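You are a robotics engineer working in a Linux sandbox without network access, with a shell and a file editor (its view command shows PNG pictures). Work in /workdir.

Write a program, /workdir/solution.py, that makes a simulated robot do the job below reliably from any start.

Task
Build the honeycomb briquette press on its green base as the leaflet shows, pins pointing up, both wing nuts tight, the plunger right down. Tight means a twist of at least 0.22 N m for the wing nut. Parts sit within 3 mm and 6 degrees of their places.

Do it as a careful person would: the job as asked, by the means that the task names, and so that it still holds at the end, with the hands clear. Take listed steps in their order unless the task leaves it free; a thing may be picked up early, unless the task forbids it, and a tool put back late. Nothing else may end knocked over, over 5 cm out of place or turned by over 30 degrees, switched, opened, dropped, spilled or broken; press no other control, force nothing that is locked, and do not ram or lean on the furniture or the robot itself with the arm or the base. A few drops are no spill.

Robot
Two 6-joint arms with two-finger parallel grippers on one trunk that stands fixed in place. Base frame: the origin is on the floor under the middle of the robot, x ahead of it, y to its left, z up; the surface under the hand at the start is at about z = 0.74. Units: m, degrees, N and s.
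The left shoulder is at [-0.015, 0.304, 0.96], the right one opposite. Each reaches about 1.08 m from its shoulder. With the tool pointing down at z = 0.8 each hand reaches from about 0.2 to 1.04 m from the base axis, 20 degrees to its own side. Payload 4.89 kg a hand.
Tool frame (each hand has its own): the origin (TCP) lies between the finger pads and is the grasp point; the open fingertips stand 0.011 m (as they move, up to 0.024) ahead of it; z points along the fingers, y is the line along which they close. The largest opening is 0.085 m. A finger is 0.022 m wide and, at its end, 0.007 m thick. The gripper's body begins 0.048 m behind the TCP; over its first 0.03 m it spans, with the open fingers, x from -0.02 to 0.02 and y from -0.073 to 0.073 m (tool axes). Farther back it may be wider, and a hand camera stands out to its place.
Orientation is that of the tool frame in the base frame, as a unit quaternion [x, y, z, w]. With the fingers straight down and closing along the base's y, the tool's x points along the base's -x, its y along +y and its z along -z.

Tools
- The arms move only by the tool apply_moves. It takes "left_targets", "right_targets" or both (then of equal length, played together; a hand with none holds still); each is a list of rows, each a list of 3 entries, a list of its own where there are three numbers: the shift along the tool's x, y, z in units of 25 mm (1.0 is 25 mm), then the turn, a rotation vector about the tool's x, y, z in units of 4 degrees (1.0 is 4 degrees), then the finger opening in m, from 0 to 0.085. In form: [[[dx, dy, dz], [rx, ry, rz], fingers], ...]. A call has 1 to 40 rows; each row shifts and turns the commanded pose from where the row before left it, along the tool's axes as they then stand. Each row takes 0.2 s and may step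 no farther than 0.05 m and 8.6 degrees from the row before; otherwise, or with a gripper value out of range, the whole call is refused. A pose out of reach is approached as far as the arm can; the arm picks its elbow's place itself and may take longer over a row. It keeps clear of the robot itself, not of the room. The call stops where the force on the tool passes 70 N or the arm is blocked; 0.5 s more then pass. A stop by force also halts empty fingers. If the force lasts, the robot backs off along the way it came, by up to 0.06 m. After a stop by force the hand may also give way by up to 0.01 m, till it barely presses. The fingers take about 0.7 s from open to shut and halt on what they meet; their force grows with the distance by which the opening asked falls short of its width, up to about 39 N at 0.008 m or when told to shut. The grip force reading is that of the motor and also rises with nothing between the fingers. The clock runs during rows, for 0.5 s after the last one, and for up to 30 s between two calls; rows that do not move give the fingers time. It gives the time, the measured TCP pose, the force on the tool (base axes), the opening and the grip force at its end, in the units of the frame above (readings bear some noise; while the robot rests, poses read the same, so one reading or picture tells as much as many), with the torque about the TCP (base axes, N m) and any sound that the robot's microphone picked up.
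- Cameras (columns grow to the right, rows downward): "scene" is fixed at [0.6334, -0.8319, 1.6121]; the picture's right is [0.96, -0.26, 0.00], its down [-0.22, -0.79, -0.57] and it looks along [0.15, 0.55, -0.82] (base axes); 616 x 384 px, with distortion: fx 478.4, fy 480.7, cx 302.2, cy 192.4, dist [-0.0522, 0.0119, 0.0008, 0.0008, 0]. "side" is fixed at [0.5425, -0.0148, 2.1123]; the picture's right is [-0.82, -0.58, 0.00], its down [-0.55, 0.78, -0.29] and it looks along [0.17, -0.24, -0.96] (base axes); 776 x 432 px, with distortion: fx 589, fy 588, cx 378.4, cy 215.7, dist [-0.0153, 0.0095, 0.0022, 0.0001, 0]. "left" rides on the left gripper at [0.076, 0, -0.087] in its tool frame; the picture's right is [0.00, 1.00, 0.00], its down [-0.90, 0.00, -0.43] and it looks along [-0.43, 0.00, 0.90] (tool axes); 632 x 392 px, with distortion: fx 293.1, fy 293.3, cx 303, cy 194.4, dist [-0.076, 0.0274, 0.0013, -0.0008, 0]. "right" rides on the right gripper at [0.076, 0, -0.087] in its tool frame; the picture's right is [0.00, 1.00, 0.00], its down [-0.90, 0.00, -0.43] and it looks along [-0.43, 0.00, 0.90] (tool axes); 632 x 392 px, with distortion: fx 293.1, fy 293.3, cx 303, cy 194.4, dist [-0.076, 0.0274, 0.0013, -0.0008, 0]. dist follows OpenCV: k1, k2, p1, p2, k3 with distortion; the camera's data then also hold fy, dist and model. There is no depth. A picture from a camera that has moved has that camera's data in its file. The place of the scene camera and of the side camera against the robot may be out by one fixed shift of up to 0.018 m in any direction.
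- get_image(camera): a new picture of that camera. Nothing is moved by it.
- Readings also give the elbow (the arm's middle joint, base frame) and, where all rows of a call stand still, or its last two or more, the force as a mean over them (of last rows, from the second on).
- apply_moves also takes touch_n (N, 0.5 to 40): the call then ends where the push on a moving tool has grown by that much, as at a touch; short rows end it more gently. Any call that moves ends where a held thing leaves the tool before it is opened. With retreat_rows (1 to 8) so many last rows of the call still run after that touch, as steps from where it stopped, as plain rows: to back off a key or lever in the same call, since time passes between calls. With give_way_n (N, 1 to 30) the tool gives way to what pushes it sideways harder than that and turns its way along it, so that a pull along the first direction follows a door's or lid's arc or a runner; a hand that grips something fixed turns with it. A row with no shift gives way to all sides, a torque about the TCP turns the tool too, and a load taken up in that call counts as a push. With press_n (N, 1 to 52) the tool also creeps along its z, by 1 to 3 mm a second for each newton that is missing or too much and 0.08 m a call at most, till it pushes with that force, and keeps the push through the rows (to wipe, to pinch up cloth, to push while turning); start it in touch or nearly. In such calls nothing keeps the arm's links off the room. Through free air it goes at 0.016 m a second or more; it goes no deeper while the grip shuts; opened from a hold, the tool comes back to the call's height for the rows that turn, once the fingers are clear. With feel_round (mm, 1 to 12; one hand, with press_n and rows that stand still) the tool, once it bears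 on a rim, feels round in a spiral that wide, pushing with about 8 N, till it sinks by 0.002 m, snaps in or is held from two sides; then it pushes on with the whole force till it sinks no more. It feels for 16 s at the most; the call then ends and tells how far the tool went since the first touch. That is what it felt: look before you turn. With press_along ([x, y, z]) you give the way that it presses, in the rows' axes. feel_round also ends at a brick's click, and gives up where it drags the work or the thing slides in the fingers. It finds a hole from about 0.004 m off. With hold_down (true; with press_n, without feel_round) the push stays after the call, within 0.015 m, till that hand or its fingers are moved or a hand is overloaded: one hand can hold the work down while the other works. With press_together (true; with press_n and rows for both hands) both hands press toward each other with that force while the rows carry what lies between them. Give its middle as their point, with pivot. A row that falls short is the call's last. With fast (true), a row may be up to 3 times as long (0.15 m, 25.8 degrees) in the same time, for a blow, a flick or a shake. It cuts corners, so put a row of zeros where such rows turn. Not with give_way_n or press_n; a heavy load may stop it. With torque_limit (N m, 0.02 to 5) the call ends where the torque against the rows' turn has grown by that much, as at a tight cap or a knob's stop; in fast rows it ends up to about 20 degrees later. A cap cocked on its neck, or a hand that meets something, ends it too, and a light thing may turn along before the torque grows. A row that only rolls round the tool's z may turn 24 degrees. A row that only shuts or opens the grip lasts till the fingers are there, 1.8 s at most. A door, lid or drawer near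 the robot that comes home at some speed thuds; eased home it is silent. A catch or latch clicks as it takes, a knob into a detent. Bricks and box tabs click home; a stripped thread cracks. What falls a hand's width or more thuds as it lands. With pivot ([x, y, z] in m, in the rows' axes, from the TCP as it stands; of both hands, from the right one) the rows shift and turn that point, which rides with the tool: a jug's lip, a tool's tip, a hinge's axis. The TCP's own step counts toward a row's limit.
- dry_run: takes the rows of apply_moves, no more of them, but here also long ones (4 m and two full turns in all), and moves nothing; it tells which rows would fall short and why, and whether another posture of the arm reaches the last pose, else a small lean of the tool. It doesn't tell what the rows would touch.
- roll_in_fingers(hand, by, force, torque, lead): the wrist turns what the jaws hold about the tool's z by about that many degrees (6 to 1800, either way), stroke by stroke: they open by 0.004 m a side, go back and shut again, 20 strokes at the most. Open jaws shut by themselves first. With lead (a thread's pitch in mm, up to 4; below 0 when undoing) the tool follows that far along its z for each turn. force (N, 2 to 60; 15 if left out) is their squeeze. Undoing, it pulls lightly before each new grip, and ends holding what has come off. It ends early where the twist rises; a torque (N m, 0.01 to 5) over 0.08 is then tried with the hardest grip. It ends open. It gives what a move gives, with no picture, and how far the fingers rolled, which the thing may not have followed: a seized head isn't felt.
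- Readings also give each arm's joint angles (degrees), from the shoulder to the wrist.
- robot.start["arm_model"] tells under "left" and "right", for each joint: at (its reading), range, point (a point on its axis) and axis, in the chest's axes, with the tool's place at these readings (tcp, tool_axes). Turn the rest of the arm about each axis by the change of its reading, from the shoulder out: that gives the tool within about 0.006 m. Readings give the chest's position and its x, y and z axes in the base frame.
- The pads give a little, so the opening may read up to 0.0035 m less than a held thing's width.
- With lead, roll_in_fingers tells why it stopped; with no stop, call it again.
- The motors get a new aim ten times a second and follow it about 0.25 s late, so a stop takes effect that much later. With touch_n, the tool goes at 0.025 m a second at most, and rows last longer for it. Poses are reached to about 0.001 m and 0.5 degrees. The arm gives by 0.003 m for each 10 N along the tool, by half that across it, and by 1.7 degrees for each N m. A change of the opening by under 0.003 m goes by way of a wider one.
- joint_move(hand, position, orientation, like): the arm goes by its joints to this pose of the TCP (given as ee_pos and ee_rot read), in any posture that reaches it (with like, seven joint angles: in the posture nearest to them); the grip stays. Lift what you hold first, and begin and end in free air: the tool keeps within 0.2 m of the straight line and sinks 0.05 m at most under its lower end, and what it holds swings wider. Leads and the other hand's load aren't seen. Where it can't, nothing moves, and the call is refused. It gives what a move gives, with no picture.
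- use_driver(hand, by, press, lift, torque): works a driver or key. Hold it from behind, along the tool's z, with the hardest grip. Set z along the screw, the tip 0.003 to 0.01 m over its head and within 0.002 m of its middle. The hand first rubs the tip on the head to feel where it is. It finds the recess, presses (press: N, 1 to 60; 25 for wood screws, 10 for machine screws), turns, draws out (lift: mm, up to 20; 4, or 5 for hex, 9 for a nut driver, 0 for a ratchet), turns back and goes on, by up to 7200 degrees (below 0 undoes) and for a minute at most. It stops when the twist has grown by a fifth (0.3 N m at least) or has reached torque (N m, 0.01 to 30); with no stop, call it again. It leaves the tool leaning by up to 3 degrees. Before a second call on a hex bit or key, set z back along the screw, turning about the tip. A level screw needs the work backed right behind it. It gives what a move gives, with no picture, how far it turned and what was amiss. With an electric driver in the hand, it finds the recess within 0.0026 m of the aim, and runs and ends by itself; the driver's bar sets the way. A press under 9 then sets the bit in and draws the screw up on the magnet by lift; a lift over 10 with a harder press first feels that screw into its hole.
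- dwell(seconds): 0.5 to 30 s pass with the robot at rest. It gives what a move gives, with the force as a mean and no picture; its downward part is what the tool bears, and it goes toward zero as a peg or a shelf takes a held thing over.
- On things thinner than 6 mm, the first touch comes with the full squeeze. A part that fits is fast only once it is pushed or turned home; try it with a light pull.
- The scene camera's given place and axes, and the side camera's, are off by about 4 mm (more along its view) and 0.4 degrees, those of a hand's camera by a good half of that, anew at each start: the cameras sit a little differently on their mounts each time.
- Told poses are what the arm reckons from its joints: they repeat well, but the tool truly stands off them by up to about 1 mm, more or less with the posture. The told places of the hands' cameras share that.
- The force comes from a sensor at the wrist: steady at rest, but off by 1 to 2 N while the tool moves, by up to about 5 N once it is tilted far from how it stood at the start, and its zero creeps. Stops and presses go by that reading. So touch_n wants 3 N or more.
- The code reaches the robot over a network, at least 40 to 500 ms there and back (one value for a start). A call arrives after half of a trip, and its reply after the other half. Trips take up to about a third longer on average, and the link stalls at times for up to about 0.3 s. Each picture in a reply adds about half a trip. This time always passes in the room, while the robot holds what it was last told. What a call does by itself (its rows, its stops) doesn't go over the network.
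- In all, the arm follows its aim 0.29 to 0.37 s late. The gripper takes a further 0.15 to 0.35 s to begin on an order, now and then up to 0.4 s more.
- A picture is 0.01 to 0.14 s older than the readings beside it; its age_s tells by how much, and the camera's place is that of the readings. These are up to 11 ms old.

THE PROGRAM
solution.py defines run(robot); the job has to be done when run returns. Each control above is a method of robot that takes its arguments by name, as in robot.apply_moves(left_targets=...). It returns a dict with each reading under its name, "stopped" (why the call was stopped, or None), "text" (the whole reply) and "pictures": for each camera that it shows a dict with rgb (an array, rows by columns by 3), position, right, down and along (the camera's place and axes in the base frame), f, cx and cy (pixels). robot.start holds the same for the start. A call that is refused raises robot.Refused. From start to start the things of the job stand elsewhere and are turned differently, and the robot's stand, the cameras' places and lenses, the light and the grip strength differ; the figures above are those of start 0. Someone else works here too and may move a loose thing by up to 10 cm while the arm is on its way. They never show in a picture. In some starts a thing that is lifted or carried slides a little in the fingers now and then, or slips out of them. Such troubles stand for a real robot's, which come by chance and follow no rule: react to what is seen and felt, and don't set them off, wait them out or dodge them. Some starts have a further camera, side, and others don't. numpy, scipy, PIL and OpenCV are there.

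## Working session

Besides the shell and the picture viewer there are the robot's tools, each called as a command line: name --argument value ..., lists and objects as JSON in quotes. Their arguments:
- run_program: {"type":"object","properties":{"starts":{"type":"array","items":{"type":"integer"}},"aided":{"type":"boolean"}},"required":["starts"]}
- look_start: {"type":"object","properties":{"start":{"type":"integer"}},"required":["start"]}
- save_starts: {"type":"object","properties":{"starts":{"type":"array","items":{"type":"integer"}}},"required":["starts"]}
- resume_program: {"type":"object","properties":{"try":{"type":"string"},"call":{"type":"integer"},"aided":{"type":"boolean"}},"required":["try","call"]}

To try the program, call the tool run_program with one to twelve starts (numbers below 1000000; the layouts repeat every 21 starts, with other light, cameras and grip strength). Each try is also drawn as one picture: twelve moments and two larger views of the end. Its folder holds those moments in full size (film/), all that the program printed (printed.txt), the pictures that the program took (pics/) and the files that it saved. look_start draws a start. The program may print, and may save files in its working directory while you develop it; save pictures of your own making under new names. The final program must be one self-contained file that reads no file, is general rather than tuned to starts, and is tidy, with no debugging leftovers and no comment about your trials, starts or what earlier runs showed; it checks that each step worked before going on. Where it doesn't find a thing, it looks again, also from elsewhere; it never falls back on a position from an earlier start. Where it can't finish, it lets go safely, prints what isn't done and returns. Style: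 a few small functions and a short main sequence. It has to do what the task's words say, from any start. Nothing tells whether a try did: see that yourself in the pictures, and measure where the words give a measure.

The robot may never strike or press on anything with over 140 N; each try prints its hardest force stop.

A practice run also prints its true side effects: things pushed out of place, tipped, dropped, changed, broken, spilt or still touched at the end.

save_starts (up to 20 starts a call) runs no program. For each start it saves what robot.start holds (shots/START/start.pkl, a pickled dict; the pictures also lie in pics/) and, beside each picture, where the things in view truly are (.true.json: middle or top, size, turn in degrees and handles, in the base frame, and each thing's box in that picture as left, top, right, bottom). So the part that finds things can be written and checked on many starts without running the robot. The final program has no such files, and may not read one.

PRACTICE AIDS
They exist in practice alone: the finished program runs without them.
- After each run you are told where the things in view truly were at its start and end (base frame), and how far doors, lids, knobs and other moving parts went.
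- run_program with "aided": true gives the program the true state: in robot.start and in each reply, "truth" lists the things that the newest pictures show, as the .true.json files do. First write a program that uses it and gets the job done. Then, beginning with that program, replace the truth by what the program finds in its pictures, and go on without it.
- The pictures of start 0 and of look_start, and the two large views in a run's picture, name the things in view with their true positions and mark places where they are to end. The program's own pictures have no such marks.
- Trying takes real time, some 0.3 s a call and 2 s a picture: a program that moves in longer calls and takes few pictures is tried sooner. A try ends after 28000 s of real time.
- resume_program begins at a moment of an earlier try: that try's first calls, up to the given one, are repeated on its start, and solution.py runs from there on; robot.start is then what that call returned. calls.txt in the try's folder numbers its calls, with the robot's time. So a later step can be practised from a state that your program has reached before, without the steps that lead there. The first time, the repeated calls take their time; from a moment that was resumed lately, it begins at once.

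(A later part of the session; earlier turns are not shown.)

```bash
cd /workdir; cat mk.sh; cat dev_tail.py; for f in src/a_geom.py src/b_parts.py src/c_vision.py; do echo "#### $f"; cat $f; done
```

```text
#!/bin/bash
# mk.sh [extra files] : development build
cd /workdir; cat src/*.py "$@" dev_tail.py > solution.py; python3 -m py_compile solution.py


# ---- development wrapper
import pickle, traceback, os
np.set_printoptions(precision=4, suppress=True, linewidth=200)
_LOG = []
def log(*a):
    _LOG.append(' '.join(str(x) for x in a))
def mm(T):
    d = untwist(T); return '[%.1f %.1f %.1f | %.1f %.1f %.1f]' % (*(d[:3] * 1e3), *d[3:])
class _Spy:
    def __init__(s, r): s.r = r; s.start = r.start; s.n = 0; s.last = r.start
    def __getattr__(s, name):
        f = getattr(s.r, name)
        def g(**k):
            s.n += 1
            out = f(**k)
            if name == 'get_image':
                pic = out['pictures'][k['camera']]; L = s.last
                pickle.dump(dict(pic=pic, p=L['right_ee_pos'], q=L['right_ee_rot'], w=L['right_gripper_width'], mount=_H[0].mount if _H else None), open('p%03d.pkl' % s.n, 'wb'))
                log('  #%d picture' % s.n)
            elif name == 'dry_run': log('  #%d dry' % s.n, out['text'][:200])
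            else:
                s.last = out
                o = {a: b for a, b in k.items() if a != 'right_targets'}
                extra = [l for l in out['text'].split('\n') if not l.startswith(('left', 'right', 'chest', 'time'))]
                log('  #%d' % s.n, name[:5], len(k.get('right_targets', [])), o or '', 't%.1f' % out['time'], out['right_ee_pos'], 'F', out['right_force'], 'T', out['right_ft_torque'], 'w', out['right_gripper_width'], out['right_gripper_force'], 'q6', out['right_joint angles'][-1], ' '.join(extra).replace('the force on the tool changed by as much as was asked; the commanded pose now lies on the row\'s line, as far along as the tool got', 'TOUCH')[:400])
            return out
        return g
_H = []
_init = Hand.__init__
def _init2(self, robot): _init(self, robot); _H.append(self)
Hand.__init__ = _init2
_run = run
def run(robot):
    try: _run(_Spy(robot))
    except Exception:
        log(traceback.format_exc()); print(traceback.format_exc()[-600:])
    finally: open('log.txt', 'w').write('\n'.join(_LOG) + '\n')
#### src/a_geom.py
"""Builds the honeycomb briquette press with the right arm and its hand camera.

Every part has a wire model. It is found by colour, matched by its edges, looked at
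again just before it is gripped, measured in the hand, set down by touch and checked.
Poses are 4 x 4 matrices in the robot's base frame; lengths are in m, angles in degrees.
"""
from dataclasses import dataclass, field

import cv2
import numpy as np
from scipy.ndimage import maximum_filter
from scipy.spatial.transform import Rotation


class Trouble(Exception):
    """A step did not work."""


# ---------------------------------------------------------------- geometry

def pose(x=0.0, y=0.0, z=0.0, yaw=0.0):
    return twist([x, y, z, 0, 0, yaw])


def twist(values):
    """The pose made of a shift and a rotation vector."""
    result = np.eye(4)
    result[:3, :3] = Rotation.from_rotvec(np.radians(values[3:])).as_matrix()
    result[:3, 3] = values[:3]
    return result


def untwist(frame):
    return np.r_[frame[:3, 3], np.degrees(Rotation.from_matrix(frame[:3, :3]).as_rotvec())]


def inverse(frame):
    return np.linalg.inv(frame)


def apply(frame, points):
    return np.asarray(points) @ frame[:3, :3].T + frame[:3, 3]


def raised(frame, height):
    return pose(z=height) @ frame


def heading(vector):
    return np.degrees(np.arctan2(vector[1], vector[0]))


def yaw_of(frame):
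    return heading(frame[:3, 0])


def tilt_of(frame):
    return np.degrees(np.arccos(np.clip(frame[2, 2], -1, 1)))


def wrap(angle, period=360):
    return (angle + period / 2) % period - period / 2


def unit(vectors):
    return vectors / (np.linalg.norm(vectors, axis=-1, keepdims=True) + 1e-12)


def polar(radius, angle, z=0.0):
    angle = np.radians(angle)
    return np.stack(np.broadcast_arrays(radius * np.cos(angle), radius * np.sin(angle), z), -1)


def apart(first, second):
    """Level distance between two poses."""
    return np.linalg.norm(first[:2, 3] - second[:2, 3])

#### src/b_parts.py

# ---------------------------------------------------------------- the parts

def arc(centre, radius, count, start=0, end=360):
    """Edge points with their directions, six numbers each."""
    angles = start + (np.arange(count) + 0.5) * (end - start) / count
    return np.c_[centre + polar(radius, angles), polar(1, angles + 90)]


def line(start, end, count):
    start, end = np.array(start, float), np.array(end, float)
    share = (np.arange(count)[:, None] + 0.5) / count
    return np.c_[start + share * (end - start), np.tile(unit(end - start), (count, 1))]


def both_ends(*edges):
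    """The edges together with their copy half a turn round."""
    edges = np.vstack(edges)
    return np.vstack([edges, edges * [-1, -1, 1, -1, -1, 1]])


def honeycomb(radius, z):
    return np.vstack([arc(hole + [0, 0, z], radius, 12) for hole in HOLES])


def ears(z, hole):
    return both_ends(arc([STUD, 0, z], hole, 14), arc([0.087, 0, z], 0.016, 10, -90, 90),
                     *[line([0.054, y, z], [0.087, y, z], 6) for y in (-0.016, 0.016)])


def wings():
    corners = [(0.0055, 0.011), (0.0111, 0.0237), (0.0177, 0.0237), (0.0188, 0.0135)]
    return both_ends(*[line([a[0], y, a[1]], [b[0], y, b[1]], 3)
                       for a, b in zip(corners, corners[1:]) for y in (-0.0019, 0.0019)],
                     *[line([x, -0.0015, z], [x, 0.0015, z], 3) for x, z in corners[1:]])


@dataclass
class Part:
    """A part's shape about the middle of its foot, and its colour."""
    name: str
    edges: np.ndarray
    period: float                               # it looks the same after this turn; 0 if round
    colour: tuple = ()                          # ranges of log(R/G) and log(G/B)
    patch: tuple = ()                           # radii with and without that colour, and their height
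    rods: list = field(default_factory=list)    # round bodies: both ends, the radius at each
    rest: float = 0.0                           # height of the foot above the table, as laid out

    def outline(self, eye):
        """The edges that can be seen from eye, the flanks of the round bodies among them."""
        edges = [self.edges]
        for start, end, first, last in self.rods:
            start, end = np.array(start), np.array(end)
            axis = unit(end - start)
            toward = eye - start - (eye - start) @ axis * axis
            sine = min(first / (np.linalg.norm(toward) + 1e-9), 1.0)
            for side in (-1, 1):
                out = unit(toward) * sine + side * np.cross(axis, unit(toward)) * np.sqrt(1 - sine ** 2)
                edges.append(line(start + first * out, end + last * out, 2 + int((end - start) @ axis / 0.006)))
        edges = np.vstack(edges)
        rays = edges[:, None, :3] + unit(eye - edges[:, None, :3]) * np.arange(0.003, 0.16, 0.004)[:, None]
        for start, end, first, last in self.rods:
            span = np.subtract(end, start)
            share = (rays - start) @ span / (span @ span)
            off = np.linalg.norm(rays - start - share[..., None] * span, axis=-1)
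            seen = ~((share > 0) & (share < 1) & (off < 0.93 * (first + share * (last - first)))).any(1)
            edges, rays = edges[seen], rays[seen]
        return edges


STUD = 0.088                                    # the studs' distance from the middle of the base
HOLES = np.vstack([[0, 0, 0], polar(0.028, np.arange(0, 360, 60))])
BASE_HEIGHT = 0.022
RACK_PITCH = 0.032
GREY = ((-0.3, 0.07), (-0.25, 0.08))
YELLOW = ((-0.05, 0.5), (0.6, 4))

BASE = Part("base", np.vstack([honeycomb(0.0065, 0), both_ends(
    line([-0.1, 0.057, 0], [0.1, 0.057, 0], 16), line([0.107, -0.05, 0], [0.107, 0.05, 0], 8))]),
    180, ((-2, -0.25), (0, 0.5)), (0.045, 0.125, 0), rest=BASE_HEIGHT)
PLATE = Part("lifting plate", np.vstack([honeycomb(0.007, 0.006), ears(0.006, 0.005), both_ends(
    arc([0, 0, 0.006], 0.052, 20, 22, 158))]), 180, GREY, (0.043, 0.064, 0.006), rest=0.014)
PIN = Part("pin", arc([0, 0, 0.086], 0.003, 14), 0, rest=0.006,
           rods=[([0, 0, 0.02], [0, 0, 0.074], 0.006, 0.006), ([0, 0, 0.074], [0, 0, 0.086], 0.006, 0.003)])
BARREL = Part("barrel", np.vstack([arc([0, 0, 0.07], 0.048, 40), arc([0, 0, 0.07], 0.045, 40), ears(0.005, 0.0048)]),
              180, ((0.35, 3), (-0.3, 0.6)), (0.04, 0.075, 0.06), [([0, 0, 0.005], [0, 0, 0.069], 0.048, 0.048)])
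NUT = Part("wing nut", np.vstack([wings(), both_ends(
    arc([0, 0, 0.011], 0.0043, 8, 0, 180), arc([0, 0, 0.011], 0.009, 8, 25, 155), arc([0, 0, 0], 0.009, 12, 20, 160))]),
    180, YELLOW, (0.006, 0.028, 0.009), [([0, 0, 0], [0, 0, 0.011], 0.009, 0.009)])
COLLAR = Part("collar", np.vstack([arc([0, 0, 0.034], 0.062, 60), arc([0, 0, 0.012], 0.045, 30)]),
              0, YELLOW, (0.055, 0.078, 0.026))
PLUNGER = Part("plunger", np.vstack([honeycomb(0.0072, 0.006), arc([0, 0, 0.006], 0.044, 36)]),
               180, GREY, (0.039, 0.056, 0.006),
               [([0, -0.05, 0.132], [0, 0.05, 0.132], 0.011, 0.011)]
               + [([0, y, 0.006], [0, y, 0.122], 0.003, 0.003) for y in (-0.037, 0.037)])

#### src/c_vision.py

# ---------------------------------------------------------------- seeing

def sample(image, pixels, method=cv2.INTER_LINEAR):
    """The image at a two-dimensional array of pixel places; zero outside."""
    return cv2.remap(image, pixels.astype(np.float32), None, method)


class View:
    """A picture with its camera. mount corrects the told place of the camera."""

    def __init__(self, picture, mount=np.eye(4)):
        self.told = np.eye(4)
        self.told[:3] = np.array([picture[key] for key in ("right", "down", "along", "position")]).T
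        self.mount = mount
        self.focal = np.array([picture["f"], picture.get("fy", picture["f"])])
        self.middle = np.array([picture["cx"], picture["cy"]])
        self.lens = picture.get("dist", [0] * 5)
        rgb = picture["rgb"].astype(np.float32)
        self.light = cv2.GaussianBlur((rgb / 255) ** 2, (0, 0), 0.7)
        logs = np.log(cv2.GaussianBlur(rgb, (0, 0), 0.9) + 4)
        self.tint = -np.diff(logs, axis=2)
        across, down = (cv2.Sobel(logs, cv2.CV_32F, *order, scale=1 / 8) for order in ((1, 0), (0, 1)))
        doubled = np.dstack([(across ** 2 - down ** 2).sum(2), (2 * across * down).sum(2)])
        self.grain = cv2.GaussianBlur(doubled / ((across ** 2 + down ** 2).sum(2)[..., None] + 0.003), (0, 0), 0.8)
        self.free = np.pad(np.ones(np.subtract(rgb.shape[:2], 8), np.float32), 4)

    @property
    def camera(self):
        return self.told @ self.mount

    def project(self, points, camera=None):
        local = apply(inverse(self.camera if camera is None else camera), points)
        x, y = np.moveaxis(np.clip(local[..., :2] / np.maximum(local[..., 2:], 1e-3), -2, 2), -1, 0)
        k1, k2, p1, p2 = self.lens[:4]
        square = x * x + y * y
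        gain = 1 + k1 * square + k2 * square ** 2 + 2 * p1 * y + 2 * p2 * x
        return np.stack([x * gain + p2 * square, y * gain + p1 * square], -1) * self.focal + self.middle

    def hide(self, corners):
        """Leaves out what a convex body covers."""
        cv2.fillConvexPoly(self.free, cv2.convexHull(self.project(corners).round().astype(np.int32)), 0)
        self.grain *= self.free[..., None]

    def matches(self, colour):
        """How well each pixel has the colour, from 0 to 1."""
        low, high = np.array(colour, np.float32).T
        return np.clip(np.minimum(self.tint - low, high - self.tint).min(2) / 0.08 + 0.5, 0, 1) * self.free

    def outline(self, part, place):
        """The part's edges in sight: their points on the part, their pixels and their normals there."""
        edges = part.outline(apply(inverse(place), self.camera[:3, 3]))
        pixels = self.project(apply(place, edges[:, :3]))
        along = unit(self.project(apply(place, edges[:, :3] + 1e-4 * edges[:, 3:])) - pixels)
        seen = sample(self.free, pixels[None])[0] > 0.99
        return edges[seen, :3], pixels[seen], along[seen, ::-1] * [1, -1]

    def nearest_edges(self, pixels, normals, reach):
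        """The picture's edges next to these pixels, along the normals, and a weight for each."""
        steps = np.arange(-reach - 1, reach + 1.01, 0.25)
        profile = sample(self.light, pixels[:, None] + steps[:, None] * normals[:, None], cv2.INTER_CUBIC)
        slope = np.linalg.norm((profile[:, 4:] - profile[:, :-4]) / (profile.mean(1, keepdims=True) + 0.004), axis=2)
        before, here, after, steps = slope[:, :-2], slope[:, 1:-1], slope[:, 2:], steps[3:-3]
        peaks = np.sqrt(here) * (here >= before) * (here > after) * np.exp(-0.5 * (steps / reach) ** 2)
        best = np.arange(len(pixels)), peaks.argmax(1)
        fine = (before - after)[best] / np.minimum((before - 2 * here + after)[best], -1e-6) / 8
        weight = np.clip(here[best] / 0.25, 0, 1) ** 2 * (peaks[best] > 0)
        return pixels + normals * (steps[best[1]] + np.clip(fine, -0.25, 0.25))[:, None], weight


def agreement(views, part, place, shifts=np.zeros((1, 2))):
    """How well the pictures show the part's edges, from -1 to 1, for each level shift of place."""
    total, count = np.zeros(len(shifts)), 0
    for view in views:
        points, pixels, normals = view.outline(part, place)
        if len(points):
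            flow = [view.project(apply(place, points) + step) - pixels for step in 0.001 * np.eye(3)[:2]]
            grain = sample(view.grain, pixels + np.tensordot(shifts / 0.001, flow, 1))
            doubled = np.c_[normals[:, 0] ** 2 - normals[:, 1] ** 2, 2 * normals.prod(1)]
            total += grain.reshape(len(shifts), -1) @ doubled.ravel()
            count += len(points)
    return total / max(count, len(part.edges) * (0.3 + 0.2 * len(views)))


def square_grid(reach, step):
    steps = np.arange(-round(reach / step), round(reach / step) + 1) * step
    return np.stack(np.meshgrid(steps, steps), -1)


def search(views, part, place, reach, swing):
    """The best match within reach of place and within swing of its yaw."""
    shifts = square_grid(reach, 0.0015).reshape(-1, 2)
    step = min(0.2 / np.linalg.norm(part.edges[:, :2], axis=1).max(), 10)
    turns = np.linspace(-swing, swing, 2 * int(swing / step + 0.5) + 1) if part.period else [0]
    scores = np.array([agreement(views, part, place @ pose(yaw=turn), shifts) for turn in turns])
    turn, shift = np.unravel_index(scores.argmax(), scores.shape)
    return pose(*shifts[shift]) @ place @ pose(yaw=turns[turn])


ON_TABLE = [0.01, 0.01, 0, 0, 0, 5]


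def fit(views, part, place, play=ON_TABLE, frame=None, mount_play=[0] * 6, reaches=(4, 2.5, 1.5, 1.5)):
    """Draws the part onto the pictures' edges. play is how far it may be off along and about
    the axes of frame; with mount_play, the camera's mount is corrected along with it."""
    frame = place if frame is None else frame
    scale, mount = np.r_[play, mount_play], views[0].mount
    basis = np.diag(scale)[scale > 0]
    state = np.zeros(len(basis))

    def unpack(state):
        change = state @ basis
        return frame @ twist(change[:6]) @ inverse(frame) @ place, mount @ twist(change[6:])

    def misses(state, found):
        where, mounted = unpack(state)
        return np.concatenate([((view.project(apply(where, points), view.told @ mounted) - edges) * normals).sum(1)
                               for view, points, normals, edges, _ in found])

    for reach in reaches:
        outlines = [(view, *view.outline(part, unpack(state)[0])) for view in views]
        found = [(view, points, normals, *view.nearest_edges(pixels, normals, reach))
                 for view, points, pixels, normals in outlines if len(points)]
        if not found:
            break
        miss = misses(state, found)
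        slopes = np.array([(misses(state + 0.01 * e, found) - miss) / 0.01 for e in np.eye(len(state))]).T
        step = 0 * state
        for _ in range(8):
            weight = np.concatenate([item[-1] for item in found]) / (1 + ((miss + slopes @ step) * 4 / reach) ** 2)
            step = -np.linalg.solve(slopes.T * weight @ slopes + np.eye(len(state)), slopes.T * weight @ miss + state)
        state = state + step
        for view in views:
            view.mount = unpack(state)[1]
    return unpack(state)[0]


def colour_map(views, part, place, reach):
    """Cells around place and how much the pictures have a patch of the part's colour and size there."""
    inner, outer, height = part.patch
    cells = square_grid(reach + outer, 0.003) + place[:2, 3]
    points = np.dstack([cells, np.full(cells.shape[:2], place[2, 3] + height)])
    pixels = [view.project(points) for view in views]
    colour = sum(sample(view.matches(part.colour), at) for view, at in zip(views, pixels))
    colour /= sum(sample(view.free, at) for view, at in zip(views, pixels)) + 0.5
    radii = np.linalg.norm(square_grid(outer + 0.003, 0.003), axis=2)
    inside, outside = (abs(radii - radius) < 0.003 for radius in (inner, outer))
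    scores = cv2.filter2D(colour, -1, inside / inside.sum() - outside / outside.sum())
    return cells, scores * (np.linalg.norm(cells - place[:2, 3], axis=2) <= reach)


def edge_map(views, part, place, reach):
    """The same for a round part without a colour of its own, by its edges alone."""
    shifts = square_grid(0.02, 0.002)
    scores = np.block([[agreement(views, part, pose(*tile) @ place, shifts.reshape(-1, 2)).reshape(shifts.shape[:2])
                        for tile in row] for row in square_grid(reach, 0.042)])
    return square_grid((len(scores) - 1) * 0.001, 0.002) + place[:2, 3], scores


def find(views, part, place, reach, count=3):
    """Upright parts within reach of place, at its height: (score, pose), the best first."""
    cells, scores = (colour_map if part.colour else edge_map)(views, part, place, reach)
    tops = (scores == maximum_filter(scores, 9)) & (scores > 0.1)
    results = []
    for k in np.argsort(-scores[tops])[:count]:
        spot = pose(*cells[tops][k], place[2, 3])
        spot = fit(views, part, search(views, part, spot, 0.009 if part.colour else 0.002, part.period / 2))
        results.append(((agreement(views, part, spot)[0] + scores[tops][k]) / 2, spot))
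    results.sort(key=lambda result: -result[0])
    return [result for k, result in enumerate(results)
            if all(apart(result[1], other[1]) > 0.012 for other in results[:k])]


def find_rack(views, place, reach):
    """The row of pins that fits the pictures best: (score, poses from one end to the other)."""
    cells, scores = edge_map(views, PIN, place, reach)
    rows, columns = np.indices(scores.shape)
    grid, scores, best = np.dstack([columns, rows]), np.clip(scores, 0, 0.4).astype(np.float32), (0, [])
    for yaw in np.arange(0, 180, 0.75):
        slots = polar(RACK_PITCH * np.arange(-3, 4), yaw)[:, :2]
        total = np.mean([sample(scores, grid + slot / 0.002) for slot in slots], axis=0)
        if total.max() > best[0]:
            middle = cells.reshape(-1, 2)[total.argmax()]
            best = total.max(), [pose(*(middle + slot), place[2, 3], yaw) for slot in slots]
    return best


def fingertip(opening):
    """How far the fingertips stand ahead of the TCP."""
    return np.sqrt(0.0575 ** 2 - (opening / 2 - 0.0057) ** 2) - 0.0335


def hide_fingers(view, tool, opening):
    tip = fingertip(opening) + 0.0005
    for side in (-1, 1):
        for sections in (((tip, 0.012, 0.009), (tip - 0.007, 0.012, 0.015), (tip - 0.042, 0.013, 0.016)),
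                         ((tip - 0.04, 0.015, 0.016), (tip - 0.046, 0.02, 0.03), (-0.07, 0.02, 0.065))):
            view.hide(apply(tool, [[x, side * (opening / 2 + y), z] for z, half, thick in sections
                                   for x in (-half, half) for y in (0.0003, thick)]))
```

```bash
cd /workdir; for f in src/d_hand.py src/e_job.py x2.py; do echo "#### $f"; cat $f; done
```

```text
#### src/d_hand.py

# ---------------------------------------------------------------- the hand

DOWN = np.diag([-1.0, 1, -1, 1])    # fingers down, closing along y, the camera on the -x side
SHOULDER = np.array([0.06, -0.42, 0.96])
SCATTER = np.array([0.0003] * 3 + [0.2] * 3)
CRUISE = 0.985                      # TCP height that clears everything on the table


def wrist_roll(tool):
    """The hand's yaw, counted from the middle of the wrist's range."""
    return wrap(heading(-tool[:3, 0]) - heading(tool[:3, 3] - SHOULDER) + 10)


def stretch(tool):
    """How far the arm reaches out to this pose."""
    return np.linalg.norm(apply(tool, [0, 0, -0.242]) + [0, 0, -0.02] - SHOULDER)


def between(start, goal, step):
    """Poses on the straight way to goal; the wrist rolls the way round that its range allows."""
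    turn = wrist_roll(goal) - wrist_roll(start)
    turn += wrap(heading(-goal[:3, 0]) - heading(-start[:3, 0]) - turn)
    lean = untwist(inverse(start) @ pose(yaw=-turn) @ goal)[3:]
    way = goal[:3, 3] - start[:3, 3]
    count = int(np.ceil(max(np.linalg.norm(way) / step, (abs(turn) + np.linalg.norm(lean)) / 8, 1)))
    path = []
    for share in np.arange(1, count + 1) / count:
        path.append(pose(yaw=share * turn) @ start @ twist(np.r_[0, 0, 0, share * lean]))
        path[-1][:3, 3] = start[:3, 3] + share * way
    return path


class Hand:
    """The right arm with its fingers and camera."""

    def __init__(self, robot):
        self.robot, self.mount, self.opening = robot, np.eye(4), 0.085
        self.note(robot.start)
        self.aim = self.tool

    def note(self, reply):
        """Takes in a reply's readings; tells whether the call ran to its end."""
        self.tool = pose(*reply["right_ee_pos"])
        self.tool[:3, :3] = Rotation.from_quat(reply["right_ee_rot"]).as_matrix()
        self.width = reply["right_gripper_width"]
        self.force, self.torque = np.array(reply["right_force"]), np.array(reply["right_ft_torque"])
        return not reply.get("stopped")

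    def follow(self, path, **options):
        """Goes through the poses, a row each. Afterwards the aim takes up any miss beyond the arm's scatter."""
        steps = [untwist(inverse(a) @ b) for a, b in zip([self.aim] + path, path)]
        rows = [[list(step[:3] / 0.025), list(step[3:] / 4), self.opening] for step in steps]
        done = all(self.note(self.robot.apply_moves(right_targets=rows[k:k + 40], **options))
                   for k in range(0, len(rows), 40))
        miss = untwist(inverse(path[-1]) @ self.tool)
        self.aim = path[-1] @ twist(miss - np.clip(miss, -SCATTER, SCATTER)) if done else self.tool
        return done

    def move(self, *goals, step=0.03, **options):
        path = [self.aim]
        for goal in goals:
            path += between(path[-1], goal, step)
        return self.follow(path[1:] + path[-1:], **options)

    def rise(self, height, **options):
        return self.move(raised(self.aim, height), **options)

    def travel(self, goal, height=CRUISE):
        """Up, across and down to goal."""
        height = max(height, goal[2, 3]) if apart(goal, self.tool) > 0.02 else goal[2, 3]
        height = max(height, self.tool[2, 3])
        if not self.move(*[raised(place, height - place[2, 3]) for place in (self.tool, goal)], goal):
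            raise Trouble("the arm was stopped on its way")

    def settle(self, goal):
        """Ends right on goal. The last steps are downward ones, as tiny corrections alone are not followed."""
        for height in (0.008, 0.004, 0):
            self.move(raised(goal, height))

    def fingers(self, opening):
        self.opening = opening
        self.follow([self.aim] * 2)

    def look(self):
        reply = self.robot.get_image(camera="right")
        view = View(reply["pictures"]["right"], self.mount)
        hide_fingers(view, self.tool, self.width)
        return view

#### src/e_job.py

# ---------------------------------------------------------------- the job

def rough_base(start):
    views = [View(picture) for picture in start["pictures"].values()]
    cells, scores = colour_map(views, BASE, pose(0.6, -0.2, 0.74 + BASE_HEIGHT), 0.7)
    return pose(*cells.reshape(-1, 2)[scores.argmax()], 0.74 + BASE_HEIGHT)


def survey(hand, place):
    views = []
    for yaw, ahead, height in ([(y, 0.04, 0.25) for y in (-45, -135)] + [(y, 0, 0.16) for y in (-135, -45, 45, 135)]
                               + [(y, 0.04, 0.25) for y in (135, 45)]):
        hand.move(pose(*place[:3, 3], yaw) @ pose(ahead, 0, height) @ DOWN)
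        views.append(hand.look())
    return views


def find_base(hand):
    place = rough_base(hand.robot.start)
    views = survey(hand, place)
    base = find(views, BASE, place, 0.1, 1)[0][1]
    base = base @ pose(yaw=wrap(yaw_of(base), 180) - yaw_of(base))
    options = dict(mount_play=[0.003] * 3 + [0.4] * 3, reaches=(6, 4, 2.5, 1.5, 1.5))
    base = fit(views, BASE, base, **options)
    hand.fingers(0)
    spot = base @ pose(0.055, 0, fingertip(0)) @ DOWN
    hand.move(raised(spot, 0.06), raised(spot, 0.008))
    hand.move(raised(spot, -0.01), step=0.001, touch_n=4)
    base = fit(views, BASE, raised(base, hand.tool[2, 3] - spot[2, 3]), **options)
    hand.rise(0.1)
    hand.mount = views[0].mount
    log('base', untwist(base), untwist(hand.mount))
    return base, views


IN_HAND = [0.002, 0.001, 0.001, 1, 3, 1]


def relook(hand, part, place):
    views = [hand.look()]
    new = fit(views, part, search(views, part, place, 0.003, 3))
    log('relook', part.name, agreement(views, part, new), mm(inverse(place) @ new))
    return new if agreement(views, part, new)[0] > 0.25 else None


def in_hand(hand, part, grip, play=IN_HAND):
    views = [hand.look()]
    place = fit(views, part, hand.tool @ grip, play, hand.tool)
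    new = inverse(hand.tool) @ place
    log('in hand', part.name, agreement(views, part, place), mm(new @ inverse(grip)), 'w', hand.width, 'F', hand.force, hand.torque)
    return new


def pick(hand, part, place, grasps, opening, height=0.08, lift=0.04, clear=0.03):
    for _ in range(3):
        grasp = grasps(place)
        hand.opening = opening
        hand.travel(raised(place @ grasp, height))
        new = relook(hand, part, place)
        if new is not None:
            hand.settle(raised(new @ grasp, clear))
            new = relook(hand, part, new)
        if new is not None and hand.move(new @ grasp, step=0.004, touch_n=8):
            break
        hand.rise(0.15)
        place = find([hand.look()], part, place, 0.12)[0][1]
    hand.fingers(0)
    grip = inverse(hand.tool) @ new
    hand.rise(lift, step=0.008)
    return in_hand(hand, part, grip)


def put(hand, part, seat, grip, entry, opening, above=0.02):
    hand.travel(raised(seat, entry + above) @ inverse(grip))
    grip = in_hand(hand, part, grip)
    goal = seat @ inverse(grip)
    hand.settle(raised(goal, entry + 0.004))
    hand.move(raised(goal, -0.004), step=0.001, touch_n=6)
    log('put', part.name, 'left', mm(inverse(goal) @ hand.tool), hand.force)
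    hand.look()
    hand.fingers(opening)
    hand.rise(0.06, step=0.01)
    views = [hand.look()]
    place = fit(views, part, seat, [0.003] * 3 + [2] * 3)
    log('placed', part.name, agreement(views, part, place), mm(inverse(seat) @ place))


def easier(grasp):
    return lambda place: min((grasp, pose(yaw=180) @ grasp), key=lambda g: abs(wrist_roll(place @ g)))


def run(robot):
    hand = Hand(robot)
    base, views = find_base(hand)
    table = raised(base, -BASE_HEIGHT)
    plate = find(views, PLATE, raised(table, PLATE.rest), 0.36)[0][1]
    grasp = pose(0.066, 0, 0.001 + fingertip(0.032)) @ DOWN
    plate = min((plate, plate @ pose(yaw=180)), key=lambda p: stretch(p @ grasp))
    grip = pick(hand, PLATE, plate, lambda p: grasp, 0.046)
    put(hand, PLATE, base, grip, 0.026, 0.042)
    slots = find_rack(views, raised(table, PIN.rest), 0.33)[1]
    for slot, hole, yaw in zip(slots, HOLES, (30, 30, -90, -30, 30, -90, 30)):
        grip = pick(hand, PIN, fit(views, PIN, slot), lambda p: pose(z=0.061 + fingertip(0.012)) @ DOWN, 0.026, 0.06)
        put(hand, PIN, base @ pose(*hole[:2], -0.014, yaw), grip, 0.02, 0.016, 0.07)
    barrel = find(views, BARREL, table, 0.36)[0][1]
    grip = pick(hand, BARREL, barrel, easier(pose(0, 0.0462, 0.05 + fingertip(0.003)) @ DOWN), 0.02)
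    put(hand, BARREL, raised(base, 0.006) @ pose(yaw=0 if inverse(grip)[1, 3] > 0 else 180), grip, 0.066, 0.008)
    hand.travel(raised(base, 0.25) @ DOWN)
    hand.look()
    for score, place in find(views, NUT, table, 0.36, 12)[:2]: log('nut', score, untwist(place))
    for part in (COLLAR, PLUNGER): log(part.name, untwist(find(views, part, table, 0.36)[0][1]))
#### x2.py
def run(robot):
    hand = Hand(robot); hand.mount = twist([0, 0.0002, 0.0001, 0.0778, -0.0232, 0.2018])
    base = pose(0.8128, -0.3746, 0.7623, 44.98)
    nut = pose(0.8865, -0.5531, 0.7403, 59.3)
    grasp = pose(z=0.016 + fingertip(0.0045)) @ DOWN
    grip = pick(hand, NUT, nut, lambda p: pose(yaw=180) @ grasp, 0.014, clear=0.02)
    seat = base @ pose(STUD, 0, 0.011, 180)
    hand.travel(raised(seat, 0.04) @ inverse(grip))
    grip = in_hand(hand, NUT, grip, [.002, .0003, .0003, 0, 1, 0])
    goal = seat @ inverse(grip)
    for off in ((0.002, 0), (-0.0015, 0.0015), (0, 0)):
        hand.settle(raised(goal @ pose(*off), 0.018))
        hand.move(goal @ pose(*off), step=0.001, touch_n=4)
        log('first', off, mm(inverse(goal) @ hand.tool))
        if hand.tool[2, 3] - goal[2, 3] > 0.01:
            hand.follow([hand.aim] * 3, press_n=6, feel_round=3)
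            log('felt', mm(inverse(goal) @ hand.tool))
        if off != (0, 0):
            hand.rise(0.02, step=0.004); in_hand(hand, NUT, grip, [.002, .0003, .0003, 0, 1, 0])
    log('on stud', mm(inverse(goal) @ hand.tool))
    axis = goal.copy(); axis[:3, 3] = hand.tool[:3, 3]
    helix = lambda a: axis @ pose(z=0.00125 * a / 360, yaw=a)
    total = 0
    for k in range(15):
        before = hand.tool
        if k < 11:
            done = hand.follow([helix(a) for a in range(20, 181, 20)], torque_limit=0.25)
        else:
            for a in range(10, 181, 10):
                done = hand.follow([helix(a - 5), helix(a), helix(a), helix(a)]); log('step', k, a, mm(inverse(axis) @ hand.tool), hand.torque, hand.width, hand.force)
                if abs(hand.torque[2]) > 0.15: done = False; break
        log('turned', done, mm(inverse(goal) @ hand.tool), hand.force, hand.torque)
        if not done: break
        end = helix(180)
        axis[:2, 3] = (before[:2, 3] + hand.tool[:2, 3]) / 2; axis[2, 3] -= 0.000625
        hand.opening = 0.009; up = raised(axis, 0.014)
        hand.follow([hand.aim] * 4 + [up @ pose(yaw=180)] * 2 + [up @ pose(yaw=a) for a in range(160, -1, -20)] + [up, raised(axis, 0.007), axis])
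        hand.fingers(0)
    hand.look()
    for k in range(14):
        hand.note(robot.dwell(seconds=0.5)); log('dwell', mm(inverse(goal) @ hand.tool), hand.torque, hand.width)
        if abs(hand.torque[2]) > 0.6: break
        hand.follow([hand.aim @ pose(yaw=1), hand.aim @ pose(yaw=2)])
    hand.look()
    hand.fingers(0.009); hand.rise(0.05); hand.look()
```

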